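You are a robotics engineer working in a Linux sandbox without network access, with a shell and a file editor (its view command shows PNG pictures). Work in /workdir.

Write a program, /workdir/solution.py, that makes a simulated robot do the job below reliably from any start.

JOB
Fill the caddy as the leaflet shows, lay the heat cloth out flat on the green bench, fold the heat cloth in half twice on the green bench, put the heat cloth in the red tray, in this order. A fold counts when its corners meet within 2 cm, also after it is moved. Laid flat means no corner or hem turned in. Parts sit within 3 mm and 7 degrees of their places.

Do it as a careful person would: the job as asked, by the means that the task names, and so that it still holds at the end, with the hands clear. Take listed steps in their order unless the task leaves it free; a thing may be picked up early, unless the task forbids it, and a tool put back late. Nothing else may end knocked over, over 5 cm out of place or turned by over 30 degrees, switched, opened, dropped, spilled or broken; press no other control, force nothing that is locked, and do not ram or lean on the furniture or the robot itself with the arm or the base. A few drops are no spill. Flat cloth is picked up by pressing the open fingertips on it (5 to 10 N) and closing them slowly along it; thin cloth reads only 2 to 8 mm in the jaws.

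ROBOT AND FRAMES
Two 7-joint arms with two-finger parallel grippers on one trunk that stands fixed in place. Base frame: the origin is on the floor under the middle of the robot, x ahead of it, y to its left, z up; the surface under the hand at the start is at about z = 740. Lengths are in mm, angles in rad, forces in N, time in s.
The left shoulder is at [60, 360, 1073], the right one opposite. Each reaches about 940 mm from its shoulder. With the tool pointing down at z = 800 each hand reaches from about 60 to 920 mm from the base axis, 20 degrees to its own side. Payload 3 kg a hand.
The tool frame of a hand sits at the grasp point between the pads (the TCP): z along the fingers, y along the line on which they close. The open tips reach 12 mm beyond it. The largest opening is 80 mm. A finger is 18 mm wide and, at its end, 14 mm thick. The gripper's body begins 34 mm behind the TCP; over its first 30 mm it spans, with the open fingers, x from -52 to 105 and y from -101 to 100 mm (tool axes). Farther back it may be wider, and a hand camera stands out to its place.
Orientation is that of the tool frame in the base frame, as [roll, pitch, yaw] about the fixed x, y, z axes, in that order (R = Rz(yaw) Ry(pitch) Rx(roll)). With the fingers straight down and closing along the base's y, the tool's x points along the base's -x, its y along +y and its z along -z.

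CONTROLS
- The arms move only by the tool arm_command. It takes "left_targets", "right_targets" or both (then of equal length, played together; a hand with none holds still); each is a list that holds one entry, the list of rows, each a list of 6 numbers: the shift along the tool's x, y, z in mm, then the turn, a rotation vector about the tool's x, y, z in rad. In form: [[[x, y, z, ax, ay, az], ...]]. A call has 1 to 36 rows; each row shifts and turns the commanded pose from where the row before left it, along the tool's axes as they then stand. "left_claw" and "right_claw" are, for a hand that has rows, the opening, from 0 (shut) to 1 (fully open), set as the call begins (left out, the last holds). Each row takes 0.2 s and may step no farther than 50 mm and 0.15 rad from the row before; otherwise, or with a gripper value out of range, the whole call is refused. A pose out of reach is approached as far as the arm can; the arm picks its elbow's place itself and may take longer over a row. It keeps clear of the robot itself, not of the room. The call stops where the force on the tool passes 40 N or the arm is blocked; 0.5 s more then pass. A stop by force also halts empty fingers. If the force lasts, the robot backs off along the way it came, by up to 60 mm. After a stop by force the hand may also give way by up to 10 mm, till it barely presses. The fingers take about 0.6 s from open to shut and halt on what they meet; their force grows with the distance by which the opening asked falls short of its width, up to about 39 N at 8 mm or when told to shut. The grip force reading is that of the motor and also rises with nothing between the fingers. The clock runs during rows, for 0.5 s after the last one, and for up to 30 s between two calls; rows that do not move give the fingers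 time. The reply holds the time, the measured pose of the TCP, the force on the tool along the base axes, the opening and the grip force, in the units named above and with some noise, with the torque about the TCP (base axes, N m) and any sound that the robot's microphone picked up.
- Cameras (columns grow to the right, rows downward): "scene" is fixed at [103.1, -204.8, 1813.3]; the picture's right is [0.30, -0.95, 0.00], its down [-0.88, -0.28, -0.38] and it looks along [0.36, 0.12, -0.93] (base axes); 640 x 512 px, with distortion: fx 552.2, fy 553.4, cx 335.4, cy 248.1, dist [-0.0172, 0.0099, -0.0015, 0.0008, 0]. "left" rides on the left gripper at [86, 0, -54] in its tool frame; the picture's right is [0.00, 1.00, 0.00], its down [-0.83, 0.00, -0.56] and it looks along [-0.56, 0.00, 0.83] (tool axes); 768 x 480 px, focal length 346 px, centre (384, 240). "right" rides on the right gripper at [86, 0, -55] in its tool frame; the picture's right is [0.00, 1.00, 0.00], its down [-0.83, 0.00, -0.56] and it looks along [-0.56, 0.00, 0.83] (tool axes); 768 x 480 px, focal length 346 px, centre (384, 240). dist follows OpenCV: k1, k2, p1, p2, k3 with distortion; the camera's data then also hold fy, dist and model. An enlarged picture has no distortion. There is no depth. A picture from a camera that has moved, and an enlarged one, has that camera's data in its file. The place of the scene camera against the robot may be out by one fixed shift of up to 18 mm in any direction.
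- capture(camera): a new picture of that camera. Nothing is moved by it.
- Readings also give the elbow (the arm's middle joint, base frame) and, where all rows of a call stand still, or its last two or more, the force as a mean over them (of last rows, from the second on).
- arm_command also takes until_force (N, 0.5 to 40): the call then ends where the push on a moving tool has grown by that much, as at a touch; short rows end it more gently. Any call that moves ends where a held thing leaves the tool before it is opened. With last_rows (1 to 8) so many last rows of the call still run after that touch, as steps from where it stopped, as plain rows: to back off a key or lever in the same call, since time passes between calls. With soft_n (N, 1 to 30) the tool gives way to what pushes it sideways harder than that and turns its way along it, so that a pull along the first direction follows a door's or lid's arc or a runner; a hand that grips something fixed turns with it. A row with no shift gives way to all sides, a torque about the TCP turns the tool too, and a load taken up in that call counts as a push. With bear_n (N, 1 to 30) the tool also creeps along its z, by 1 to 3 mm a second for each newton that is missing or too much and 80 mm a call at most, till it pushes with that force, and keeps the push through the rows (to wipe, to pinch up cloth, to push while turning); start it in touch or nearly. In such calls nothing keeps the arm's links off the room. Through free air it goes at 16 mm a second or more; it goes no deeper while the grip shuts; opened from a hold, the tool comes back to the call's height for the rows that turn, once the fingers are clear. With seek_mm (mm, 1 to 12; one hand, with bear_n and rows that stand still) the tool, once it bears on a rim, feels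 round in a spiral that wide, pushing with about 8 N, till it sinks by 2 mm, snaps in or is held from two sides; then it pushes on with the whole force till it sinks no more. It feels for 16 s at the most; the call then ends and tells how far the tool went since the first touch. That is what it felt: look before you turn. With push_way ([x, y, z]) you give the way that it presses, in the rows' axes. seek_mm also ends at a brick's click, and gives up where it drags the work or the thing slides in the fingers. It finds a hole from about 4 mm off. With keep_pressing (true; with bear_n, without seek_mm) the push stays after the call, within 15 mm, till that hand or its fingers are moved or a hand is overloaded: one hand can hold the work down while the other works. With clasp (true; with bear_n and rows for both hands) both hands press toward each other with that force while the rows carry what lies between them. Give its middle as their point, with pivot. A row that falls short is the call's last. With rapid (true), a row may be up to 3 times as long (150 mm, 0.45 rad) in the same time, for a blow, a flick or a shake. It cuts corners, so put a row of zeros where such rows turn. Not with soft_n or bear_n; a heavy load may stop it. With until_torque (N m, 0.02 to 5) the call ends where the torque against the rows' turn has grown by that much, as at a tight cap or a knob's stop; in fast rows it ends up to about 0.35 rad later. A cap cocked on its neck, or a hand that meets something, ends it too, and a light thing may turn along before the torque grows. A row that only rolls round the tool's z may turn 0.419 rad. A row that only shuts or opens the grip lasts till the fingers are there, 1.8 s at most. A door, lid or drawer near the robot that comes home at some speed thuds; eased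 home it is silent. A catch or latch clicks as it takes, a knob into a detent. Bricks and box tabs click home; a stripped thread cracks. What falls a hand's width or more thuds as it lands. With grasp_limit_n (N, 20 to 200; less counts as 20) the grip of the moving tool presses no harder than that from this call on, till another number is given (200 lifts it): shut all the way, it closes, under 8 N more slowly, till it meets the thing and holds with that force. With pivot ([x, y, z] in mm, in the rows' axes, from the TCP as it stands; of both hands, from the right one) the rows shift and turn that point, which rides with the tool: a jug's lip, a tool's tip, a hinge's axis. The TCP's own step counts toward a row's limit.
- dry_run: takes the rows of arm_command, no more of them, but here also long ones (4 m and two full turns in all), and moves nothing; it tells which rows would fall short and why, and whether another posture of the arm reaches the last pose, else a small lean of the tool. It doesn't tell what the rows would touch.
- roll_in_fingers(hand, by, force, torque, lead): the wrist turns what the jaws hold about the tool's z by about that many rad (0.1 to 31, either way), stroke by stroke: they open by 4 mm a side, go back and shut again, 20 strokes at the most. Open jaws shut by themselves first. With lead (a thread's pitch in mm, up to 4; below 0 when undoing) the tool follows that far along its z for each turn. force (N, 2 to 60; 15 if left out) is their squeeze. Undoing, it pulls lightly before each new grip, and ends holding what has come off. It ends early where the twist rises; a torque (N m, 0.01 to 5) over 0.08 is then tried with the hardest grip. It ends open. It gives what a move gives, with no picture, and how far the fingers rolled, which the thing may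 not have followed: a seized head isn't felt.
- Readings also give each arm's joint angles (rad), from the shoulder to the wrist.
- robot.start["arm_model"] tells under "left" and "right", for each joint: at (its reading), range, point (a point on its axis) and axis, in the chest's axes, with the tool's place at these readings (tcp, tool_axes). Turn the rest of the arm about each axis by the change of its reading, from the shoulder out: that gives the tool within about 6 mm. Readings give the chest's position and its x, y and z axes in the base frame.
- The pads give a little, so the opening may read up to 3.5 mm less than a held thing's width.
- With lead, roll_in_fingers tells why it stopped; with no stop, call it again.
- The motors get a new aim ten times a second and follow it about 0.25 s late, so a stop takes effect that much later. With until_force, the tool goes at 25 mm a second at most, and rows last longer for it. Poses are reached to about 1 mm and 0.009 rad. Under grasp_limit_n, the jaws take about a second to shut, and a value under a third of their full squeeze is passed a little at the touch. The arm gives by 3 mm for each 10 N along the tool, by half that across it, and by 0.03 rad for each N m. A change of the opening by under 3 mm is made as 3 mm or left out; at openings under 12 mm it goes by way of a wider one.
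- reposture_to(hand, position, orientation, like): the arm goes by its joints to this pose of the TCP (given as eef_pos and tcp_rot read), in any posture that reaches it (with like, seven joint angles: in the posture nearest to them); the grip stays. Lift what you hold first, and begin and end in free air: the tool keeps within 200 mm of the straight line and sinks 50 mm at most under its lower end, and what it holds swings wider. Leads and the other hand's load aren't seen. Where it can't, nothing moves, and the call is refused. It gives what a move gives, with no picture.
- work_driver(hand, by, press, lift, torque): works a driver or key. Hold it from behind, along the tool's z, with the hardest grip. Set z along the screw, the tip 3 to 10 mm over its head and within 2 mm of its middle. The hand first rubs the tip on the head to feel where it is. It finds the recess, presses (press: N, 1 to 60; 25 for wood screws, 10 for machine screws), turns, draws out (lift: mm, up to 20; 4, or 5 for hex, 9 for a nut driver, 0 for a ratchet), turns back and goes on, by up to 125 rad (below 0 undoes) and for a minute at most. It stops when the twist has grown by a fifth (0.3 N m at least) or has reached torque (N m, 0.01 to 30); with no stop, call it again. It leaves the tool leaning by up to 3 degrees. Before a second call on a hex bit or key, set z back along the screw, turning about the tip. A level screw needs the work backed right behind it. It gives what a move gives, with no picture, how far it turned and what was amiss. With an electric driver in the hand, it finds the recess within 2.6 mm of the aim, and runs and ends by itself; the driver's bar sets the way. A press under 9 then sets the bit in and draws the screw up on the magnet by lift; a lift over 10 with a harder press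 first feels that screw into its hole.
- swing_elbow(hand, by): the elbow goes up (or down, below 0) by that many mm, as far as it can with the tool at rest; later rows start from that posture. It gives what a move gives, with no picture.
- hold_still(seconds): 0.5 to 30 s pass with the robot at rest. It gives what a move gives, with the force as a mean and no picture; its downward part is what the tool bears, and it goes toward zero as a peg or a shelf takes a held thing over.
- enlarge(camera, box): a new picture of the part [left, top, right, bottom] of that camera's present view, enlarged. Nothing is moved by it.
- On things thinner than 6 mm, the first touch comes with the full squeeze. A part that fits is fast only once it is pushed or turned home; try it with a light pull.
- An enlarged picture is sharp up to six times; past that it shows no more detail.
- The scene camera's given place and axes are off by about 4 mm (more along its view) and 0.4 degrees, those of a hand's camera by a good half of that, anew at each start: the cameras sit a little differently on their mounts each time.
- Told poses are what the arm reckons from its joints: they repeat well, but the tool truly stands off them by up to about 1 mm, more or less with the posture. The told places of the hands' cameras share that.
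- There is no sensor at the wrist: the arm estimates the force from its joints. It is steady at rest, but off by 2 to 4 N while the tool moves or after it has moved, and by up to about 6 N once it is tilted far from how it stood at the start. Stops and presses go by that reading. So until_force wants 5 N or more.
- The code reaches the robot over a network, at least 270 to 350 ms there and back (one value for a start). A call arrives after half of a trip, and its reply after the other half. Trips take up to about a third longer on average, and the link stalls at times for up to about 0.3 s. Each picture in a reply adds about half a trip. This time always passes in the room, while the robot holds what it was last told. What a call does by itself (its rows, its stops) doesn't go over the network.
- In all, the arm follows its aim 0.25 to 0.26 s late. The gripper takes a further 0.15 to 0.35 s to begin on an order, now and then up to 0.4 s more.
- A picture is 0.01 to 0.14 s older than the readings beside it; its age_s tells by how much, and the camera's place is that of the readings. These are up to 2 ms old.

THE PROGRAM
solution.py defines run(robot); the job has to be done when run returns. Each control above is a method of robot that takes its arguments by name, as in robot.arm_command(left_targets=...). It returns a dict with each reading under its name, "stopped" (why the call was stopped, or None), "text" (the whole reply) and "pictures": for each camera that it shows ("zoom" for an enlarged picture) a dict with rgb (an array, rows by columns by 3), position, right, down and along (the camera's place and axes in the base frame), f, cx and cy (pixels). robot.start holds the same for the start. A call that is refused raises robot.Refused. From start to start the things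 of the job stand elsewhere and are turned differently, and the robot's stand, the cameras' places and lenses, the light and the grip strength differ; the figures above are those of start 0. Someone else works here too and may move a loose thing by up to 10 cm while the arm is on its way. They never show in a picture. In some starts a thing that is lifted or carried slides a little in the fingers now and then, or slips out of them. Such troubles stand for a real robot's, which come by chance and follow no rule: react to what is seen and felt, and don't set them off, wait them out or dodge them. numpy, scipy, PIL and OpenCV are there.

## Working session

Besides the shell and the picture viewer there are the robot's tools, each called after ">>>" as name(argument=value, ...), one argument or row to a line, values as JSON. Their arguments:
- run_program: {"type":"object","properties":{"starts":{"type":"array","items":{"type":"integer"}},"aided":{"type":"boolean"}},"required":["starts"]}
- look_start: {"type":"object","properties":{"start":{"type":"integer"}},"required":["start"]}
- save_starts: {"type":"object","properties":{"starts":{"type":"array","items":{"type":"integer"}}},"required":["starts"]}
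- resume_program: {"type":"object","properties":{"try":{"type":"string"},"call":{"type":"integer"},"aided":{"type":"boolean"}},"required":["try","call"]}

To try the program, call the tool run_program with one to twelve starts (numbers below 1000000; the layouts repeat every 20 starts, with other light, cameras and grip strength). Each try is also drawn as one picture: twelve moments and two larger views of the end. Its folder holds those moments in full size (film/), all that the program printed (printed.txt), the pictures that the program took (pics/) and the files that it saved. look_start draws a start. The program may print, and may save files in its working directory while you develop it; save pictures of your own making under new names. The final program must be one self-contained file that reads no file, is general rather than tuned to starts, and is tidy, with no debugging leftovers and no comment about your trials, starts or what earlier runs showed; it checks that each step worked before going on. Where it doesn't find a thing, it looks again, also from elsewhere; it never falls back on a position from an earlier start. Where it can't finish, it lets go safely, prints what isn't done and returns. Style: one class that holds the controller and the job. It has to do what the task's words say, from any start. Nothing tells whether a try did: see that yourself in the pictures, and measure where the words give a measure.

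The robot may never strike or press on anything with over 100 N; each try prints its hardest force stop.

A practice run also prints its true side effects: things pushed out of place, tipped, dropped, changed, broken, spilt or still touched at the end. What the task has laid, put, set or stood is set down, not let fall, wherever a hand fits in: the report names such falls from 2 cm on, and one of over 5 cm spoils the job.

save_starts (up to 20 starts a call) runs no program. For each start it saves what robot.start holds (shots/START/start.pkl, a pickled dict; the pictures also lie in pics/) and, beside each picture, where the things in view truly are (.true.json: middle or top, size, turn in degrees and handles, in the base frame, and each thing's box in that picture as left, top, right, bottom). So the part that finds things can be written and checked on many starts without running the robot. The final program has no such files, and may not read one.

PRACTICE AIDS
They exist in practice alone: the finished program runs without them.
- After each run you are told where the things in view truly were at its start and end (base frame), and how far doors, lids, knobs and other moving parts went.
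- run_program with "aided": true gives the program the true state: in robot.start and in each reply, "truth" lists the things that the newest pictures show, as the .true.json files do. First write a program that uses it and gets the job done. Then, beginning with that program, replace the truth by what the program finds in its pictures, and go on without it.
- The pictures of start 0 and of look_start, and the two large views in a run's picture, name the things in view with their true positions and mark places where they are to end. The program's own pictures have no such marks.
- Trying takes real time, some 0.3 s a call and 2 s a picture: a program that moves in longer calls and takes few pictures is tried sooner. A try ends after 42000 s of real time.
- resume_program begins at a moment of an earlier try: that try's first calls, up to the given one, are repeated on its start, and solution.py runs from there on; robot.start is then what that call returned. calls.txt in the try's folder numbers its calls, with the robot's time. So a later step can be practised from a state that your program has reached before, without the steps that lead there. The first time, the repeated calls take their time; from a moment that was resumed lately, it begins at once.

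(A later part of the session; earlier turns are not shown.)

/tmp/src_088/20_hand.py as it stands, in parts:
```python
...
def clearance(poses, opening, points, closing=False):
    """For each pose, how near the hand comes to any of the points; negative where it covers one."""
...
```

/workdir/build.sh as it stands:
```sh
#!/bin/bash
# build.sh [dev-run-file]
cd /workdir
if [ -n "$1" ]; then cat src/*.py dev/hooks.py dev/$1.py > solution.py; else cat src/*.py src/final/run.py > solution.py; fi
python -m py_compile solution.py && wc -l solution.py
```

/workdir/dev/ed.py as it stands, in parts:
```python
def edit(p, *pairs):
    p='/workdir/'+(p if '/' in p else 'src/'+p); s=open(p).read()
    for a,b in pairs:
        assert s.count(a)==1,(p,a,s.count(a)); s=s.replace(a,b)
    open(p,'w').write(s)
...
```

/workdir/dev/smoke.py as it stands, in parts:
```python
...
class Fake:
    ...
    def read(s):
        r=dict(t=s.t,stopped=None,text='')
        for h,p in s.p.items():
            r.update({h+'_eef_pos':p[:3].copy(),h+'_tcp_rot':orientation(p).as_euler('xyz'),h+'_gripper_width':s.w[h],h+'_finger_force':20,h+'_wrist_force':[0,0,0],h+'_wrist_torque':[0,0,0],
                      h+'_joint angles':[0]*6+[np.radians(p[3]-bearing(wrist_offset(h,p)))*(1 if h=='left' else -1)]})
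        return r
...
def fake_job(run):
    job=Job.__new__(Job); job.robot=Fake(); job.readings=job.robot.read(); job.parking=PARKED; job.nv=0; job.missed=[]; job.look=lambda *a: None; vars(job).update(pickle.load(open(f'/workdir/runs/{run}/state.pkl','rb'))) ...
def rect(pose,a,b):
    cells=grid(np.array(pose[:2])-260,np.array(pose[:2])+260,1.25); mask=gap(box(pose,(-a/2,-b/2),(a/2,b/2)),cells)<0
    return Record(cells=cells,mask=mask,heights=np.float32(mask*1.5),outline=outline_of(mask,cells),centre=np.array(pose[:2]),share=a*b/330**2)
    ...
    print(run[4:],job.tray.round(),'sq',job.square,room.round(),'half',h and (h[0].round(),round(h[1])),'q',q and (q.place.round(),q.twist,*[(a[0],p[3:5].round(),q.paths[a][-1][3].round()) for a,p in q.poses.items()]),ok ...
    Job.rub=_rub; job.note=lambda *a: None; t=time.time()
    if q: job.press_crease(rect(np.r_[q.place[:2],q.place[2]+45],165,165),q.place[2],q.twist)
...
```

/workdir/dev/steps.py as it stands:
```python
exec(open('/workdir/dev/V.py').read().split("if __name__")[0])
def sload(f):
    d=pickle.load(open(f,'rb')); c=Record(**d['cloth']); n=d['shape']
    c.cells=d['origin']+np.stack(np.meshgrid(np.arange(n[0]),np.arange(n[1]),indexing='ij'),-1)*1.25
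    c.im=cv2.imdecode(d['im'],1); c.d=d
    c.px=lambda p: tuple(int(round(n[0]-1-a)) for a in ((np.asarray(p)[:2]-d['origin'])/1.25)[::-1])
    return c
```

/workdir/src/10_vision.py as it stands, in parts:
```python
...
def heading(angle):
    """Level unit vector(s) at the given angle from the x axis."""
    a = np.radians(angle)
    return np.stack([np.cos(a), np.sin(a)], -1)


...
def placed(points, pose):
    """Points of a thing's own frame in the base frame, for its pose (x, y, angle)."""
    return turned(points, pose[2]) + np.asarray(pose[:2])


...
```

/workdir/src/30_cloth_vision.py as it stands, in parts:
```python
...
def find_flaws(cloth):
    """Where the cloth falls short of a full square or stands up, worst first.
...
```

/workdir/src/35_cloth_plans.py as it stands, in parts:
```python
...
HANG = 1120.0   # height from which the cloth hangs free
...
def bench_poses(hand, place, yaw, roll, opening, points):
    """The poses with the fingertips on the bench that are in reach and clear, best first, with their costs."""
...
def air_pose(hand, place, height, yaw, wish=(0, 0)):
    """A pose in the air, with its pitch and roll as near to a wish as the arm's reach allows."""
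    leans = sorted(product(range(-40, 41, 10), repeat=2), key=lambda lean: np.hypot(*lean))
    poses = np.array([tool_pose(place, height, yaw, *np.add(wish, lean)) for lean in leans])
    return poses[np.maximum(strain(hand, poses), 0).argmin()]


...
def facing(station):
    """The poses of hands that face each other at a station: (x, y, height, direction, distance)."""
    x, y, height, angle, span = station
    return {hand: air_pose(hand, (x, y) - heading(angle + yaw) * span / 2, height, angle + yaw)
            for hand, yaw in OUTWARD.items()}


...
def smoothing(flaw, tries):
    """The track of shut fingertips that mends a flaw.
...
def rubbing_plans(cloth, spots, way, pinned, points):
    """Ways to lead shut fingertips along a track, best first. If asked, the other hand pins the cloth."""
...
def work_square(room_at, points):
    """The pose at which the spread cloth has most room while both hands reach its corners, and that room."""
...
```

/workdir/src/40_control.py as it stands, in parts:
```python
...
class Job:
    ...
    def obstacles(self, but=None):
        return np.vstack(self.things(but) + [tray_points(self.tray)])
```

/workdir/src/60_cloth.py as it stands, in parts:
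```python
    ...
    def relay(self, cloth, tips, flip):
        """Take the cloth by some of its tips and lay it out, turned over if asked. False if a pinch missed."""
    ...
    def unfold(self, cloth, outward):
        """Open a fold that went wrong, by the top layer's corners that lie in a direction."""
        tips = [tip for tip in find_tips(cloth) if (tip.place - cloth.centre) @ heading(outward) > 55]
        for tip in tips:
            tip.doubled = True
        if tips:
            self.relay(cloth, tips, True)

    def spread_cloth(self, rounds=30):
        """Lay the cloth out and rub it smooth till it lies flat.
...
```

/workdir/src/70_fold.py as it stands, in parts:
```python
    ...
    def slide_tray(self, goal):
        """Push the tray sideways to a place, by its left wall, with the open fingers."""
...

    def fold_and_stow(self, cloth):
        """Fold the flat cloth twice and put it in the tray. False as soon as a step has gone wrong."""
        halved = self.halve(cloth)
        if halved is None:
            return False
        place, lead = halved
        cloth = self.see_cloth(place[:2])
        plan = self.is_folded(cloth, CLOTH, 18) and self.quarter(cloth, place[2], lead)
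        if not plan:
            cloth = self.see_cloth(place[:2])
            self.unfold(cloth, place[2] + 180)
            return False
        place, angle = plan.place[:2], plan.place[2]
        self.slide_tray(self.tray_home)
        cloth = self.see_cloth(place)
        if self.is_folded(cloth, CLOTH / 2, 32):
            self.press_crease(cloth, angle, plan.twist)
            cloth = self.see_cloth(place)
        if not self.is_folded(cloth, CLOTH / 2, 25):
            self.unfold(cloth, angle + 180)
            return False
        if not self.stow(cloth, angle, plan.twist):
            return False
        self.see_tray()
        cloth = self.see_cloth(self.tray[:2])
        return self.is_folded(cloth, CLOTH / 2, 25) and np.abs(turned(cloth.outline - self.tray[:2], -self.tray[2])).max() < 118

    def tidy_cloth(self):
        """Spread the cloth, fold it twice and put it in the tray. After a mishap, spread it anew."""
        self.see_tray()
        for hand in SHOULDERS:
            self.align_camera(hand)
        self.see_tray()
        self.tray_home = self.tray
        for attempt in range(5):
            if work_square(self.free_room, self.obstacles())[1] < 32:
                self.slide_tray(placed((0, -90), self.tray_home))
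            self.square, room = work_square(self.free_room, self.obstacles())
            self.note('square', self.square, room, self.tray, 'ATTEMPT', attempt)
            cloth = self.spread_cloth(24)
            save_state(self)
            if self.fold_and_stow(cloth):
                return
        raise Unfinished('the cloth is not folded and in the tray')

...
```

```bash
cd /workdir && cat > /tmp/t4.py <<'E'
import sys; __name__='x'
exec(open('/workdir/dev/smoke.py').read().split("if __name__")[0])
for run in ('088_start118','088_start127'):
    job=fake_job(run); job.square,room=work_square(job.free_room,job.obstacles()); P=job.obstacles(); print(job.square,room,'caddy',job.caddy,'leaf',job.leaflet,'tray',job.tray)
    turn=job.square[2]; ahead=-heading(turn)
    for reach in (125,89):
      end=job.square[:2]+ahead*reach
      for hand,pose in facing((*end,HANG,turn,300)).items():
        back=-ahead*330
        for e,_ in bench_poses(hand,pose[:2],pose[3],0,40,P)[:3]:
            path=np.array([air_pose(hand,pose[:2]+back*s,765+310*s,pose[3],e[4:]) for s in (1,.75,.5,.25)]+[e])
            print(reach,hand,e.round(),clearance(path,36,P),path[:,4:].round().tolist())
    c=rect(job.square,330,305); c.share=.93
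    for f in find_flaws(c): print(f,len(rubbing_plans(c,smoothing(f,0),f.way,True,P)))
E
python /tmp/t4.py
```

```text
2204 solution.py
[520. -60.  15.] 37.60808097914574 caddy [500.4  248.4  298.39] leaf [714. 290.   0.] tray [ 491. -417.    0.]
125 left [360.  53. 752. -75.   0.   0.] [60.   60.   60.   78.38 68.27] [[0.0, 0.0], [0.0, 0.0], [0.0, 0.0], [0.0, 0.0], [0.0, 0.0]]
125 left [360.  54. 753. -75.  -8.   0.] [60.   60.   96.15 72.83 63.87] [[-8.0, 0.0], [-8.0, 0.0], [-8.0, 0.0], [-8.0, 0.0], [-8.0, 0.0]]
125 left [361.  51. 753. -75.   8.   0.] [60.   60.   60.   83.93 73.62] [[8.0, 0.0], [8.0, 0.0], [8.0, 0.0], [8.0, 0.0], [8.0, 0.0]]
125 right [ 438. -237.  752.  105.    0.    0.] [60.   60.   60.   60.   31.31] [[0.0, 0.0], [0.0, 0.0], [0.0, 0.0], [0.0, 0.0], [0.0, 0.0]]
125 right [ 439. -239.  753.  105.   -8.    0.] [60.   60.   60.   60.   23.93] [[-8.0, 0.0], [-8.0, 0.0], [-8.0, 0.0], [-8.0, 0.0], [-8.0, 0.0]]
125 right [ 438. -236.  753.  105.    8.    0.] [60.   60.   60.   60.   41.54] [[8.0, 0.0], [8.0, 0.0], [8.0, 0.0], [8.0, 0.0], [8.0, 0.0]]
89 left [395.  62. 752. -75.   0.   0.] [60.   60.   60.   67.29 41.3 ] [[0.0, 0.0], [0.0, 0.0], [0.0, 0.0], [0.0, 0.0], [0.0, 0.0]]
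89 left [395.  63. 753. -75.  -8.   0.] [60.   60.   91.69 57.54 35.29] [[-8.0, 0.0], [-8.0, 0.0], [-8.0, 0.0], [-8.0, 0.0], [-8.0, 0.0]]
89 left [396.  60. 753. -75.   8.   0.] [60.   60.   60.   70.4  48.33] [[8.0, 0.0], [8.0, 0.0], [8.0, 0.0], [8.0, 0.0], [8.0, 0.0]]
89 right [ 473. -228.  752.  105.    0.    0.] [60. 60. 60. 60. 31.] [[0.0, -10.0], [0.0, 0.0], [0.0, 0.0], [0.0, 0.0], [0.0, 0.0]]
89 right [ 473. -230.  753.  105.   -8.    0.] [60.   60.   60.   60.   21.36] [[-8.0, -10.0], [-8.0, 0.0], [-8.0, 0.0], [-8.0, 0.0], [-8.0, 0.0]]
89 right [ 472. -226.  753.  105.    8.    0.] [60.   60.   60.   60.   41.54] [[8.0, -10.0], [8.0, 0.0], [8.0, 0.0], [8.0, 0.0], [8.0, 0.0]]
namespace(place=array([ 556.48, -207.44]), way=array([ 0.32, -0.95]), lack=np.float64(25.089986354410968), height=1.5, tent=False, thickness=1.5) 14
namespace(place=array([478.34,  86.15]), way=array([-0.2 ,  0.98]), lack=np.float64(24.988629763155924), height=1.5, tent=False, thickness=1.5) 11
[ 510. -140.   20.] 54.50442774110692 caddy [425.65 161.52 295.21] leaf [678. 278.   6.] tray [ 437. -525.    0.]
125 left [341. -42. 752. -70.   0.   0.] [60.   60.   60.   62.13 52.92] [[0.0, 0.0], [0.0, 0.0], [0.0, 0.0], [0.0, 0.0], [0.0, 0.0]]
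125 left [341. -40. 753. -70.  -8.   0.] [60.   60.   91.77 50.05 46.41] [[-8.0, 0.0], [-8.0, 0.0], [-8.0, 0.0], [-8.0, 0.0], [-8.0, 0.0]]
125 left [342. -43. 753. -70.   8.   0.] [60.   60.   60.   74.75 60.24] [[8.0, 0.0], [8.0, 0.0], [8.0, 0.0], [8.0, 0.0], [8.0, 0.0]]
125 right [ 444. -324.  752.  110.    0.    0.] [60. 60. 60. 60. 31.] [[0.0, 0.0], [0.0, 0.0], [0.0, 0.0], [0.0, 0.0], [0.0, 0.0]]
125 right [ 444. -325.  753.  110.   -8.    0.] [60.   60.   60.   60.   18.92] [[-8.0, 0.0], [-8.0, 0.0], [-8.0, 0.0], [-8.0, 0.0], [-8.0, 0.0]]
125 right [ 443. -322.  753.  110.    8.    0.] [60.   60.   60.   60.   43.23] [[8.0, 0.0], [8.0, 0.0], [8.0, 0.0], [8.0, 0.0], [8.0, 0.0]]
89 left [375. -29. 752. -70.   0.   0.] [60.   60.   60.   47.26 52.92] [[0.0, 0.0], [0.0, 0.0], [0.0, 0.0], [0.0, 0.0], [0.0, 0.0]]
89 left [374. -28. 753. -70.  -8.   0.] [60.   60.   91.77 40.09 42.88] [[-8.0, 0.0], [-8.0, 0.0], [-8.0, 0.0], [-8.0, 0.0], [-8.0, 0.0]]
89 left [376. -31. 753. -70.   8.   0.] [60.   60.   60.   57.24 60.23] [[8.0, 0.0], [8.0, 0.0], [8.0, 0.0], [8.0, 0.0], [8.0, 0.0]]
89 right [ 478. -311.  752.  110.    0.    0.] [60. 60. 60. 60. 31.] [[0.0, -10.0], [0.0, 0.0], [0.0, 0.0], [0.0, 0.0], [0.0, 0.0]]
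89 right [ 478. -313.  753.  110.   -8.    0.] [60.  60.  60.  60.  17.4] [[-8.0, -10.0], [-8.0, 0.0], [-8.0, 0.0], [-8.0, 0.0], [-8.0, 0.0]]
89 right [ 477. -310.  753.  110.    8.    0.] [60.   60.   60.   60.   46.27] [[8.0, -10.0], [8.0, 0.0], [8.0, 0.0], [8.0, 0.0], [8.0, 0.0]]
namespace(place=array([457.65,   2.54]), way=array([-0.32,  0.95]), lack=np.float64(24.74438170828531), height=1.5, tent=False, thickness=1.5) 4
namespace(place=array([ 563.28, -282.3 ]), way=array([ 0.31, -0.95]), lack=np.float64(24.738277830350626), height=1.5, tent=False, thickness=1.5) 12
```

```bash
cd /workdir && cat > /tmp/e4.py <<'E'
exec(open('/workdir/dev/ed.py').read())
edit('60_cloth.py',('''        if tips:
            self.relay(cloth, tips, True)
''','''        if tips:
            self.make_room()
            self.relay(cloth, tips, True)
'''))
P='70_fold.py'
edit(P,('''            if work_square(self.free_room, self.obstacles())[1] < 32:
                self.slide_tray(placed((0, -90), self.tray_home))
            self.square, room = work_square(self.free_room, self.obstacles())
            self.note('square', self.square, room, self.tray, 'ATTEMPT', attempt)
''','''            self.note('ATTEMPT', attempt)
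            self.make_room()
'''),
('''    def fold_and_stow(self''','''    def make_room(self):
        """Choose where to spread the cloth; if the bench is crowded, slide the tray aside for a while."""
        if work_square(self.free_room, self.obstacles())[1] < 32:
            self.slide_tray(placed((0, -90), self.tray_home))
        self.square, room = work_square(self.free_room, self.obstacles())
        self.note('square', self.square, room, self.tray)

    def fold_and_stow(self'''))
E
python /tmp/e4.py; sed -i 's/    Job.rub=_rub; job.note/    Job.rub=_rub; job.make_room(); job.note/' dev/smoke.py; python dev/smoke.py 088_start121 2>&1 | cut -c1-320; ./build.sh run_all
```

```text
2210 solution.py
start121 [ 539. -433.    0.] sq [530. -40.   5.] 36.0 half (array([490., -70., 183.]), 93) q (array([ 610., -130.,  -75.]), np.float64(-45.0), ('r', array([183.,  22.]), np.float64(-30.0))) True [ 467. -505.   90.] 3.5
    [('rub', 2, 0), ('rub', 2, 0), ('FLIP co co', 2, -162), ('lay', [[641.0, 124.0, 757.0, -85.0, 0.0, 0.0], [668.0, -183.0, 757.0, 95.0, 0.0, 0.0]]), ('FLIP up', 1, -50), ('lay', [[652.0, 106.0, 757.0, 50.0, 0.0, 0.0]])] 4.9
start121 [ 539. -433.    0.] sq [530. -40.   5.] 36.0 half (array([490., -70., 187.]), 277) q (array([590., -90., -75.]), np.float64(45.0), ('r', array([  7., -22.]), np.float64(60.0))) True [ 467. -505.   -0.] 3.7
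    [('rub', 2, 0), ('rub', 2, 0), ('co co', 2, -162), ('lay', [[370.0, 101.0, 757.0, -85.0, 0.0, 0.0], [397.0, -206.0, 757.0, 95.0, 0.0, 0.0]]), ('FLIP up', 1, -50), ('lay', [[652.0, 106.0, 757.0, 50.0, 0.0, 0.0]])] 4.9
2210 solution.py
```

>>> run_program(
  starts=[133,134,135,136,137,138,139,140,141,142,143,144],
  aided=true,
)

```text
start 133: the program ran to its end; ended at 1338 s after 549 calls; force stops 2, the hardest at 40 N; side effects: kit tray was pushed out of place; picture: runs/089_start133/film.png
truly, at the start (base frame, mm): wooden caddy middle [434.0, 157.0, 757.0], turned -64.0 degrees; green stringer tube middle [513.0, 323.0, 797.0], turned -61.0 degrees; red stringer tube middle [577.0, 330.0, 797.0], turned -77.0 degrees; blue stringer tube middle [555.0, 253.0, 797.0], turned -76.0 degrees; black stringer tube middle [595.0, 168.0, 797.0], turned -117.0 degrees; short candle middle [292.0, 378.0, 779.0], turned -63.0 degrees; short candle middle [433.0, 373.0, 779.0], turned -110.0 degrees; candle block middle [311.0, 76.0, 765.0], turned -175.0 degrees; glue bottle middle [300.0, 159.0, 784.0], turned -57.0 degrees; heat cloth middle [472.0, -73.0, 758.0], its own corners [[408.0, 42.0, 742.0], [391.0, -92.0, 744.0], [482.0, -220.0, 741.0], [561.0, 18.0, 741.0]], 36% lying open; green bench top [570.0, -57.0, 740.0], turned 90.0 degrees; kit tray top [440.0, -435.0, 744.0], turned -90.0 degrees; leaflet middle [757.0, 215.0, 873.0], turned -94.0 degrees; red tray middle [440.0, -435.0, 755.0], turned -90.0 degrees
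truly, at the end (base frame, mm): wooden caddy middle [432.0, 159.0, 757.0], turned -65.0 degrees; green stringer tube middle [485.0, 114.0, 805.0], turned -62.0 degrees; red stringer tube middle [430.0, 228.0, 805.0], turned -77.0 degrees; blue stringer tube middle [466.0, 152.0, 805.0], turned -76.0 degrees; black stringer tube middle [449.0, 189.0, 805.0], turned -119.0 degrees; short candle middle [381.0, 201.0, 787.0], turned -162.0 degrees; short candle middle [399.0, 164.0, 787.0], turned -103.0 degrees; candle block middle [415.0, 129.0, 773.0], turned 116.0 degrees; glue bottle middle [432.0, 93.0, 792.0], turned -56.0 degrees; heat cloth middle [472.0, -146.0, 742.0], its own corners [[551.0, 72.0, 741.0], [258.0, -71.0, 748.0], [399.0, -360.0, 741.0], [664.0, -211.0, 741.0]], 98% lying open; green bench top [570.0, -57.0, 740.0], turned 90.0 degrees; kit tray top [421.0, -596.0, 744.0], turned -96.0 degrees; red tray middle [421.0, -596.0, 755.0], turned -96.0 degrees; leaflet middle [757.0, 215.0, 873.0], turned -94.0 degrees

start 134: the program ran to its end; ended at 1288 s after 512 calls; force stops 2, the hardest at 66 N; side effects: none; picture: runs/089_start134/film.png
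truly, at the start (base frame, mm): wooden caddy middle [509.0, 473.0, 757.0], turned 88.0 degrees; green stringer tube middle [600.0, 277.0, 797.0], turned -82.0 degrees; red stringer tube middle [542.0, 294.0, 797.0], turned -83.0 degrees; blue stringer tube middle [666.0, 150.0, 797.0], turned -113.0 degrees; black stringer tube middle [661.0, 247.0, 797.0], turned -76.0 degrees; short candle middle [417.0, 464.0, 779.0], turned -115.0 degrees; short candle middle [429.0, 338.0, 779.0], turned -78.0 degrees; candle block middle [605.0, 425.0, 765.0], turned 99.0 degrees; glue bottle middle [537.0, 239.0, 784.0], turned 91.0 degrees; heat cloth middle [547.0, -53.0, 759.0], its own corners [[515.0, 38.0, 748.0], [447.0, -61.0, 751.0], [546.0, -197.0, 741.0], [639.0, -23.0, 741.0]], 34% lying open; green bench top [670.0, -7.0, 740.0], turned 90.0 degrees; kit tray top [540.0, -385.0, 744.0], turned -90.0 degrees; red tray middle [540.0, -385.0, 755.0], turned -90.0 degrees
truly, at the end (base frame, mm): wooden caddy middle [512.0, 465.0, 757.0], turned 87.0 degrees; green stringer tube middle [488.0, 529.0, 805.0], turned -85.0 degrees; red stringer tube middle [481.0, 403.0, 805.0], turned -86.0 degrees; blue stringer tube middle [485.0, 487.0, 805.0], turned -116.0 degrees; black stringer tube middle [484.0, 446.0, 805.0], turned -78.0 degrees; short candle middle [539.0, 444.0, 787.0], turned -107.0 degrees; short candle middle [537.0, 403.0, 787.0], turned -80.0 degrees; candle block middle [541.0, 483.0, 773.0], turned 87.0 degrees; glue bottle middle [543.0, 522.0, 792.0], turned 89.0 degrees; heat cloth middle [629.0, -75.0, 746.0], its own corners [[437.0, -119.0, 741.0], [638.0, 59.0, 741.0], [698.0, 64.0, 748.0], [710.0, -256.0, 756.0]], 58% lying open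; green bench top [670.0, -7.0, 740.0], turned 90.0 degrees; kit tray top [541.0, -385.0, 744.0], turned -90.0 degrees; red tray middle [541.0, -385.0, 755.0], turned -90.0 degrees

start 135: the program ran to its end; ended at 1320 s after 525 calls; force stops 3, the hardest at 65 N; side effects: none; picture: runs/089_start135/film.png
truly, at the start (base frame, mm): wooden caddy middle [396.0, 235.0, 757.0], turned -165.0 degrees; green stringer tube middle [642.0, 458.0, 797.0], turned -66.0 degrees; red stringer tube middle [553.0, 395.0, 797.0], turned -90.0 degrees; blue stringer tube middle [550.0, 313.0, 797.0], turned -81.0 degrees; black stringer tube middle [554.0, 253.0, 797.0], turned -112.0 degrees; short candle middle [328.0, 518.0, 779.0], turned -118.0 degrees; short candle middle [266.0, 372.0, 779.0], turned -93.0 degrees; candle block middle [416.0, 361.0, 765.0], turned -73.0 degrees; glue bottle middle [415.0, 455.0, 784.0], turned -114.0 degrees; heat cloth middle [448.0, 10.0, 760.0], its own corners [[416.0, 89.0, 767.0], [362.0, -9.0, 745.0], [439.0, -131.0, 741.0], [575.0, 85.0, 741.0]], 34% lying open; green bench top [570.0, 43.0, 740.0], turned 90.0 degrees; kit tray top [440.0, -335.0, 744.0], turned -90.0 degrees; leaflet middle [773.0, 340.0, 873.0], turned -91.0 degrees; red tray middle [440.0, -335.0, 755.0], turned -90.0 degrees
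truly, at the end (base frame, mm): wooden caddy middle [400.0, 230.0, 757.0], turned -165.0 degrees; green stringer tube middle [346.0, 187.0, 805.0], turned -63.0 degrees; red stringer tube middle [468.0, 219.0, 805.0], turned -89.0 degrees; blue stringer tube middle [386.0, 198.0, 805.0], turned -73.0 degrees; black stringer tube middle [427.0, 208.0, 805.0], turned -109.0 degrees; short candle middle [450.0, 273.0, 787.0], turned -123.0 degrees; short candle middle [411.0, 262.0, 787.0], turned 4.0 degrees; candle block middle [375.0, 252.0, 773.0], turned -75.0 degrees; glue bottle middle [334.0, 241.0, 792.0], turned -113.0 degrees; heat cloth middle [361.0, 35.0, 743.0], its own corners [[265.0, -153.0, 741.0], [552.0, -74.0, 741.0], [451.0, 179.0, 773.0], [212.0, 101.0, 733.0]], 79% lying open; green bench top [570.0, 43.0, 740.0], turned 90.0 degrees; kit tray top [442.0, -335.0, 744.0], turned -90.0 degrees; red tray middle [442.0, -335.0, 755.0], turned -90.0 degrees; leaflet middle [773.0, 340.0, 873.0], turned -91.0 degrees

start 136: the program ran to its end; ended at 1324 s after 547 calls; force stops 0; side effects: none; picture: runs/089_start136/film.png
truly, at the start (base frame, mm): wooden caddy middle [520.0, 327.0, 757.0], turned -82.0 degrees; green stringer tube middle [617.0, 415.0, 797.0], turned -101.0 degrees; red stringer tube middle [622.0, 293.0, 797.0], turned -71.0 degrees; blue stringer tube middle [617.0, 201.0, 797.0], turned -62.0 degrees; black stringer tube middle [615.0, 124.0, 797.0], turned -69.0 degrees; short candle middle [412.0, 465.0, 779.0], turned -113.0 degrees; short candle middle [356.0, 261.0, 779.0], turned -127.0 degrees; candle block middle [559.0, 172.0, 765.0], turned -37.0 degrees; glue bottle middle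 [445.0, 543.0, 784.0], turned 109.0 degrees; heat cloth middle [537.0, -25.0, 759.0], its own corners [[526.0, 71.0, 747.0], [455.0, -52.0, 741.0], [498.0, -168.0, 741.0], [672.0, 14.0, 741.0]], 30% lying open; green bench top [670.0, -7.0, 740.0], turned 90.0 degrees; kit tray top [540.0, -385.0, 744.0], turned -90.0 degrees; leaflet middle [829.0, 302.0, 873.0], turned -99.0 degrees
truly, at the end (base frame, mm): wooden caddy middle [519.0, 329.0, 757.0], turned -84.0 degrees; green stringer tube middle [553.0, 269.0, 805.0], turned -106.0 degrees; red stringer tube middle [540.0, 394.0, 805.0], turned -75.0 degrees; blue stringer tube middle [549.0, 311.0, 805.0], turned -61.0 degrees; black stringer tube middle [544.0, 352.0, 805.0], turned -72.0 degrees; short candle middle [489.0, 345.0, 787.0], turned -148.0 degrees; short candle middle [484.0, 385.0, 787.0], turned -128.0 degrees; candle block middle [492.0, 308.0, 773.0], turned -84.0 degrees; glue bottle middle [498.0, 266.0, 792.0], turned 105.0 degrees; heat cloth middle [472.0, -141.0, 747.0], its own corners [[370.0, -312.0, 741.0], [627.0, -128.0, 741.0], [343.0, 41.0, 749.0], [521.0, -142.0, 741.0]], 40% lying open; green bench top [670.0, -7.0, 740.0], turned 90.0 degrees; kit tray top [540.0, -384.0, 744.0], turned -90.0 degrees; red tray middle [540.0, -384.0, 755.0], turned -90.0 degrees

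start 137: the program ran to its end; ended at 133 s after 66 calls; force stops 0; side effects: none; picture: runs/089_start137/film.png
truly, at the start (base frame, mm): wooden caddy middle [512.0, 123.0, 757.0], turned 175.0 degrees; green stringer tube middle [654.0, 379.0, 797.0], turned -55.0 degrees; red stringer tube middle [597.0, 215.0, 797.0], turned -72.0 degrees; blue stringer tube middle [625.0, 320.0, 797.0], turned -81.0 degrees; black stringer tube middle [775.0, 93.0, 797.0], turned -86.0 degrees; short candle middle [499.0, 434.0, 779.0], turned -122.0 degrees; short candle middle [500.0, 377.0, 779.0], turned -97.0 degrees; candle block middle [413.0, 454.0, 765.0], turned -136.0 degrees; glue bottle middle [629.0, 451.0, 784.0], turned 21.0 degrees; heat cloth middle [622.0, -56.0, 759.0], its own corners [[585.0, 23.0, 746.0], [533.0, -115.0, 741.0], [651.0, -112.0, 769.0], [701.0, -36.0, 741.0]], 32% lying open; green bench top [670.0, -7.0, 740.0], turned 90.0 degrees; kit tray top [540.0, -385.0, 744.0], turned -90.0 degrees; red tray middle [540.0, -385.0, 755.0], turned -90.0 degrees; leaflet middle [835.0, 364.0, 873.0], turned -97.0 degrees
truly, at the end (base frame, mm): wooden caddy middle [512.0, 123.0, 757.0], turned 175.0 degrees; green stringer tube middle [654.0, 379.0, 797.0], turned -55.0 degrees; red stringer tube middle [597.0, 215.0, 797.0], turned -72.0 degrees; blue stringer tube middle [625.0, 320.0, 797.0], turned -81.0 degrees; black stringer tube middle [775.0, 93.0, 797.0], turned -86.0 degrees; short candle middle [499.0, 434.0, 779.0], turned -122.0 degrees; short candle middle [500.0, 377.0, 779.0], turned -97.0 degrees; candle block middle [413.0, 454.0, 765.0], turned -136.0 degrees; glue bottle middle [629.0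, 451.0, 784.0], turned 21.0 degrees; heat cloth middle [622.0, -56.0, 759.0], its own corners [[585.0, 23.0, 746.0], [533.0, -115.0, 741.0], [651.0, -112.0, 769.0], [701.0, -36.0, 741.0]], 32% lying open; green bench top [670.0, -7.0, 740.0], turned 90.0 degrees; kit tray top [540.0, -385.0, 744.0], turned -90.0 degrees; red tray middle [540.0, -385.0, 755.0], turned -90.0 degrees

start 138: the program ran to its end; ended at 1347 s after 582 calls; force stops 0; side effects: none; picture: runs/089_start138/film.png
truly, at the start (base frame, mm): wooden caddy middle [499.0, 246.0, 757.0], turned -61.0 degrees; green stringer tube middle [542.0, 391.0, 797.0], turned -92.0 degrees; red stringer tube middle [613.0, 413.0, 797.0], turned -76.0 degrees; blue stringer tube middle [666.0, 189.0, 797.0], turned -113.0 degrees; black stringer tube middle [646.0, 279.0, 797.0], turned -71.0 degrees; short candle middle [448.0, 481.0, 779.0], turned -109.0 degrees; short candle middle [405.0, 381.0, 779.0], turned -57.0 degrees; candle block middle [335.0, 321.0, 765.0], turned -173.0 degrees; glue bottle middle [351.0, 153.0, 784.0], turned 48.0 degrees; heat cloth middle [537.0, 56.0, 761.0], its own corners [[473.0, 130.0, 751.0], [480.0, -6.0, 741.0], [583.0, -83.0, 741.0], [626.0, 169.0, 742.0]], 35% lying open; green bench top [620.0, 43.0, 740.0], turned 90.0 degrees; kit tray top [490.0, -335.0, 744.0], turned -90.0 degrees; leaflet middle [811.0, 289.0, 873.0], turned -91.0 degrees
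truly, at the end (base frame, mm): wooden caddy middle [497.0, 249.0, 757.0], turned -61.0 degrees; green stringer tube middle [551.0, 207.0, 805.0], turned -93.0 degrees; red stringer tube middle [492.0, 318.0, 805.0], turned -76.0 degrees; blue stringer tube middle [531.0, 244.0, 805.0], turned -115.0 degrees; black stringer tube middle [511.0, 281.0, 805.0], turned -72.0 degrees; short candle middle [444.0, 288.0, 787.0], turned -110.0 degrees; short candle middle [463.0, 252.0, 787.0], turned -100.0 degrees; candle block middle [481.0, 218.0, 773.0], turned 29.0 degrees; glue bottle middle [500.0, 183.0, 792.0], turned 47.0 degrees; heat cloth middle [497.0, -353.0, 748.0], its own corners [[590.0, -289.0, 753.0], [590.0, -298.0, 745.0], [589.0, -285.0, 747.0], [568.0, -296.0, 748.0]], 27% lying open; green bench top [620.0, 43.0, 740.0], turned 90.0 degrees; kit tray top [491.0, -338.0, 744.0], turned -90.0 degrees; red tray middle [491.0, -338.0, 755.0], turned -90.0 degrees

start 139: the program ran to its end; ended at 1320 s after 518 calls; force stops 1, the hardest at 40 N; side effects: none; picture: runs/089_start139/film.png
truly, at the start (base frame, mm): wooden caddy middle [577.0, 426.0, 757.0], turned 76.0 degrees; green stringer tube middle [776.0, 330.0, 797.0], turned -57.0 degrees; red stringer tube middle [631.0, 206.0, 797.0], turned -79.0 degrees; blue stringer tube middle [681.0, 282.0, 797.0], turned -117.0 degrees; black stringer tube middle [722.0, 161.0, 797.0], turned -107.0 degrees; short candle middle [415.0, 391.0, 779.0], turned -85.0 degrees; short candle middle [461.0, 390.0, 779.0], turned -52.0 degrees; candle block middle [571.0, 245.0, 765.0], turned -140.0 degrees; glue bottle middle [776.0, 179.0, 784.0], turned 174.0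 degrees; heat cloth middle [570.0, -36.0, 760.0], its own corners [[539.0, 56.0, 749.0], [489.0, -58.0, 742.0], [560.0, -187.0, 741.0], [682.0, 15.0, 741.0]], 32% lying open; green bench top [720.0, -7.0, 740.0], turned 90.0 degrees; kit tray top [590.0, -385.0, 744.0], turned -90.0 degrees; red tray middle [590.0, -385.0, 755.0], turned -90.0 degrees; leaflet middle [925.0, 229.0, 873.0], turned -91.0 degrees
truly, at the end (base frame, mm): wooden caddy middle [577.0, 420.0, 757.0], turned 74.0 degrees; green stringer tube middle [568.0, 489.0, 805.0], turned -59.0 degrees; red stringer tube middle [532.0, 367.0, 805.0], turned -81.0 degrees; blue stringer tube middle [556.0, 448.0, 805.0], turned -118.0 degrees; black stringer tube middle [544.0, 407.0, 805.0], turned -108.0 degrees; short candle middle [587.0, 354.0, 787.0], turned -80.0 degrees; short candle middle [598.0, 394.0, 787.0], turned -49.0 degrees; candle block middle [609.0, 430.0, 773.0], turned -106.0 degrees; glue bottle middle [620.0, 469.0, 792.0], turned -22.0 degrees; heat cloth middle [551.0, -1.0, 741.0], its own corners [[705.0, 176.0, 741.0], [725.0, -152.0, 752.0], [394.0, -180.0, 745.0], [373.0, 155.0, 749.0]], 100% lying open; green bench top [720.0, -7.0, 740.0], turned 90.0 degrees; kit tray top [590.0, -385.0, 744.0], turned -90.0 degrees; red tray middle [590.0, -385.0, 755.0], turned -90.0 degrees

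start 140: the program ran to its end; ended at 1285 s after 544 calls; force stops 2, the hardest at 48 N; side effects: none; picture: runs/089_start140/film.png
truly, at the start (base frame, mm): wooden caddy middle [434.0, 250.0, 757.0], turned 25.0 degrees; green stringer tube middle [587.0, 342.0, 797.0], turned -82.0 degrees; red stringer tube middle [608.0, 216.0, 797.0], turned -75.0 degrees; blue stringer tube middle [428.0, 53.0, 797.0], turned -102.0 degrees; black stringer tube middle [591.0, 126.0, 797.0], turned -124.0 degrees; short candle middle [283.0, 350.0, 779.0], turned -97.0 degrees; short candle middle [257.0, 141.0, 779.0], turned -62.0 degrees; candle block middle [532.0, 37.0, 765.0], turned -132.0 degrees; glue bottle middle [347.0, -111.0, 784.0], turned 85.0 degrees; heat cloth middle [491.0, -115.0, 759.0], its own corners [[451.0, -11.0, 741.0], [424.0, -156.0, 753.0], [492.0, -268.0, 753.0], [606.0, -71.0, 741.0]], 37% lying open; green bench top [570.0, -107.0, 740.0], turned 90.0 degrees; kit tray top [440.0, -485.0, 744.0], turned -90.0 degrees; leaflet middle [771.0, 85.0, 873.0], turned -80.0 degrees; red tray middle [440.0, -485.0, 755.0], turned -90.0 degrees
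truly, at the end (base frame, mm): wooden caddy middle [431.0, 248.0, 757.0], turned 24.0 degrees; green stringer tube middle [477.0, 299.0, 805.0], turned -84.0 degrees; red stringer tube middle [362.0, 247.0, 805.0], turned -76.0 degrees; blue stringer tube middle [438.0, 282.0, 805.0], turned -104.0 degrees; black stringer tube middle [400.0, 265.0, 805.0], turned -126.0 degrees; short candle middle [425.0, 214.0, 787.0], turned -125.0 degrees; short candle middle [388.0, 198.0, 787.0], turned -61.0 degrees; candle block middle [459.0, 231.0, 773.0], turned -155.0 degrees; glue bottle middle [496.0, 246.0, 792.0], turned 84.0 degrees; heat cloth middle [461.0, -130.0, 742.0], its own corners [[551.0, 87.0, 743.0], [628.0, -208.0, 741.0], [372.0, -344.0, 746.0], [248.0, -40.0, 748.0]], 95% lying open; green bench top [570.0, -107.0, 740.0], turned 90.0 degrees; kit tray top [440.0, -487.0, 744.0], turned -90.0 degrees; red tray middle [440.0, -487.0, 755.0], turned -90.0 degrees

start 141: the program ran to its end; ended at 1290 s after 552 calls; force stops 3, the hardest at 64 N; side effects: none; picture: runs/089_start141/film.png
truly, at the start (base frame, mm): wooden caddy middle [622.0, 442.0, 757.0], turned 170.0 degrees; green stringer tube middle [615.0, 309.0, 797.0], turned -89.0 degrees; red stringer tube middle [674.0, 297.0, 797.0], turned -68.0 degrees; blue stringer tube middle [591.0, 164.0, 797.0], turned -65.0 degrees; black stringer tube middle [718.0, 58.0, 797.0], turned -79.0 degrees; short candle middle [504.0, 272.0, 779.0], turned -123.0 degrees; short candle middle [383.0, 342.0, 779.0], turned -121.0 degrees; candle block middle [603.0, 235.0, 765.0], turned 101.0 degrees; glue bottle middle [425.0, 175.0, 784.0], turned -49.0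 degrees; heat cloth middle [546.0, -106.0, 760.0], its own corners [[539.0, -5.0, 741.0], [491.0, -136.0, 753.0], [505.0, -260.0, 762.0], [667.0, -60.0, 741.0]], 37% lying open; green bench top [670.0, -57.0, 740.0], turned 90.0 degrees; leaflet middle [867.0, 215.0, 873.0], turned -89.0 degrees; red tray middle [540.0, -435.0, 755.0], turned -90.0 degrees
truly, at the end (base frame, mm): wooden caddy middle [626.0, 440.0, 757.0], turned 169.0 degrees; green stringer tube middle [559.0, 425.0, 805.0], turned -90.0 degrees; red stringer tube middle [682.0, 400.0, 805.0], turned -69.0 degrees; blue stringer tube middle [600.0, 416.0, 805.0], turned -66.0 degrees; black stringer tube middle [641.0, 408.0, 805.0], turned -80.0 degrees; short candle middle [650.0, 463.0, 787.0], turned -101.0 degrees; short candle middle [690.0, 456.0, 787.0], turned -122.0 degrees; candle block middle [613.0, 471.0, 773.0], turned 169.0 degrees; glue bottle middle [573.0, 480.0, 792.0], turned -51.0 degrees; heat cloth middle [538.0, -52.0, 760.0], its own corners [[598.0, -85.0, 762.0], [472.0, -110.0, 759.0], [602.0, -17.0, 741.0], [535.0, -17.0, 741.0]], 17% lying open; green bench top [670.0, -57.0, 740.0], turned 90.0 degrees; kit tray top [540.0, -435.0, 744.0], turned -90.0 degrees; red tray middle [540.0, -435.0, 755.0], turned -90.0 degrees

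start 142: the program ran to its end; ended at 770 s after 346 calls; force stops 0; side effects: none; picture: runs/089_start142/film.png
truly, at the start (base frame, mm): wooden caddy middle [596.0, 367.0, 757.0], turned 86.0 degrees; green stringer tube middle [702.0, 461.0, 797.0], turned -86.0 degrees; red stringer tube middle [698.0, 403.0, 797.0], turned -86.0 degrees; blue stringer tube middle [702.0, 346.0, 797.0], turned -56.0 degrees; black stringer tube middle [728.0, 124.0, 797.0], turned -104.0 degrees; short candle middle [531.0, 549.0, 779.0], turned -94.0 degrees; short candle middle [591.0, 499.0, 779.0], turned -55.0 degrees; candle block middle [506.0, 127.0, 765.0], turned -53.0 degrees; glue bottle middle [572.0, 576.0, 784.0], turned -99.0 degrees; heat cloth middle [589.0, 22.0, 760.0], its own corners [[553.0, 127.0, 747.0], [508.0, 3.0, 746.0], [546.0, -110.0, 741.0], [729.0, 63.0, 741.0]], 34% lying open; green bench top [720.0, 43.0, 740.0], turned 90.0 degrees; kit tray top [590.0, -335.0, 744.0], turned -90.0 degrees; red tray middle [590.0, -335.0, 755.0], turned -90.0 degrees
truly, at the end (base frame, mm): wooden caddy middle [597.0, 363.0, 757.0], turned 86.0 degrees; green stringer tube middle [574.0, 428.0, 805.0], turned -86.0 degrees; red stringer tube middle [564.0, 303.0, 805.0], turned -84.0 degrees; blue stringer tube middle [570.0, 386.0, 805.0], turned -55.0 degrees; black stringer tube middle [568.0, 345.0, 805.0], turned -104.0 degrees; short candle middle [620.0, 301.0, 787.0], turned -92.0 degrees; short candle middle [624.0, 342.0, 787.0], turned -142.0 degrees; candle block middle [626.0, 380.0, 773.0], turned -93.0 degrees; glue bottle middle [630.0, 421.0, 792.0], turned -99.0 degrees; heat cloth middle [597.0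, -347.0, 748.0], its own corners [[687.0, -272.0, 746.0], [685.0, -277.0, 745.0], [692.0, -290.0, 745.0], [689.0, -286.0, 753.0]], 27% lying open; green bench top [720.0, 43.0, 740.0], turned 90.0 degrees; kit tray top [590.0, -335.0, 744.0], turned -90.0 degrees; red tray middle [590.0, -335.0, 755.0], turned -90.0 degrees

start 143: the program ran to its end; ended at 1500 s after 613 calls; force stops 1, the hardest at 54 N; side effects: none; picture: runs/089_start143/film.png
truly, at the start (base frame, mm): wooden caddy middle [455.0, 296.0, 757.0], turned -107.0 degrees; green stringer tube middle [437.0, 440.0, 797.0], turned -109.0 degrees; red stringer tube middle [579.0, 364.0, 797.0], turned -104.0 degrees; blue stringer tube middle [564.0, 216.0, 797.0], turned -107.0 degrees; black stringer tube middle [669.0, 171.0, 797.0], turned -62.0 degrees; short candle middle [345.0, 414.0, 779.0], turned -54.0 degrees; short candle middle [426.0, 501.0, 779.0], turned -60.0 degrees; candle block middle [261.0, 315.0, 765.0], turned -32.0 degrees; glue bottle middle [310.0, 159.0, 784.0], turned 168.0 degrees; heat cloth middle [496.0, 13.0, 762.0], its own corners [[455.0, 98.0, 749.0], [431.0, -33.0, 743.0], [518.0, -133.0, 741.0], [519.0, 81.0, 741.0]], 29% lying open; kit tray top [440.0, -335.0, 744.0], turned -90.0 degrees; leaflet middle [713.0, 423.0, 873.0], turned -91.0 degrees; red tray middle [440.0, -335.0, 755.0], turned -90.0 degrees
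truly, at the end (base frame, mm): wooden caddy middle [455.0, 299.0, 757.0], turned -108.0 degrees; green stringer tube middle [463.0, 230.0, 805.0], turned -112.0 degrees; red stringer tube middle [502.0, 350.0, 805.0], turned -107.0 degrees; blue stringer tube middle [476.0, 270.0, 805.0], turned -111.0 degrees; black stringer tube middle [489.0, 310.0, 805.0], turned -66.0 degrees; short candle middle [446.0, 364.0, 787.0], turned 25.0 degrees; short candle middle [434.0, 325.0, 787.0], turned -91.0 degrees; candle block middle [423.0, 288.0, 773.0], turned -108.0 degrees; glue bottle middle [410.0, 250.0, 792.0], turned 151.0 degrees; heat cloth middle [647.0, 73.0, 753.0], its own corners [[507.0, 14.0, 741.0], [667.0, 121.0, 787.0], [642.0, 114.0, 761.0], [643.0, 110.0, 768.0]], 25% lying open; green bench top [570.0, 43.0, 740.0], turned 90.0 degrees; kit tray top [440.0, -335.0, 744.0], turned -90.0 degrees; red tray middle [440.0, -335.0, 755.0], turned -90.0 degrees; leaflet middle [713.0, 423.0, 873.0], turned -91.0 degrees

start 144: the program ran to its end; ended at 1042 s after 438 calls; force stops 1, the hardest at 53 N; side effects: none; picture: runs/089_start144/film.png
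truly, at the start (base frame, mm): wooden caddy middle [451.0, 182.0, 757.0], turned 85.0 degrees; green stringer tube middle [710.0, 236.0, 797.0], turned -69.0 degrees; red stringer tube middle [616.0, 190.0, 797.0], turned -118.0 degrees; blue stringer tube middle [639.0, 237.0, 797.0], turned -107.0 degrees; black stringer tube middle [556.0, 89.0, 797.0], turned -58.0 degrees; short candle middle [382.0, 335.0, 779.0], turned -106.0 degrees; short candle middle [522.0, 311.0, 779.0], turned -74.0 degrees; candle block middle [358.0, 236.0, 765.0], turned 84.0 degrees; glue bottle middle [470.0, 465.0, 784.0], turned 47.0 degrees; heat cloth middle [550.0, -50.0, 760.0], its own corners [[518.0, 44.0, 748.0], [477.0, -81.0, 742.0], [569.0, -206.0, 741.0], [650.0, 25.0, 741.0]], 32% lying open; green bench top [670.0, -57.0, 740.0], turned 90.0 degrees; leaflet middle [847.0, 226.0, 873.0], turned -92.0 degrees; red tray middle [540.0, -435.0, 755.0], turned -90.0 degrees
truly, at the end (base frame, mm): wooden caddy middle [452.0, 177.0, 757.0], turned 84.0 degrees; green stringer tube middle [431.0, 243.0, 805.0], turned -69.0 degrees; red stringer tube middle [417.0, 118.0, 805.0], turned -119.0 degrees; blue stringer tube middle [427.0, 202.0, 805.0], turned -108.0 degrees; black stringer tube middle [422.0, 160.0, 805.0], turned -59.0 degrees; short candle middle [478.0, 155.0, 787.0], turned -142.0 degrees; short candle middle [473.0, 115.0, 787.0], turned -66.0 degrees; candle block middle [482.0, 193.0, 773.0], turned 84.0 degrees; glue bottle middle [486.0, 234.0, 792.0], turned 46.0 degrees; heat cloth middle [551.0, -448.0, 748.0], its own corners [[646.0, -393.0, 747.0], [645.0, -395.0, 751.0], [641.0, -374.0, 753.0], [641.0, -374.0, 747.0]], 27% lying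 open; green bench top [670.0, -57.0, 740.0], turned 90.0 degrees; kit tray top [541.0, -437.0, 744.0], turned -90.0 degrees; red tray middle [541.0, -437.0, 755.0], turned -90.0 degrees
```

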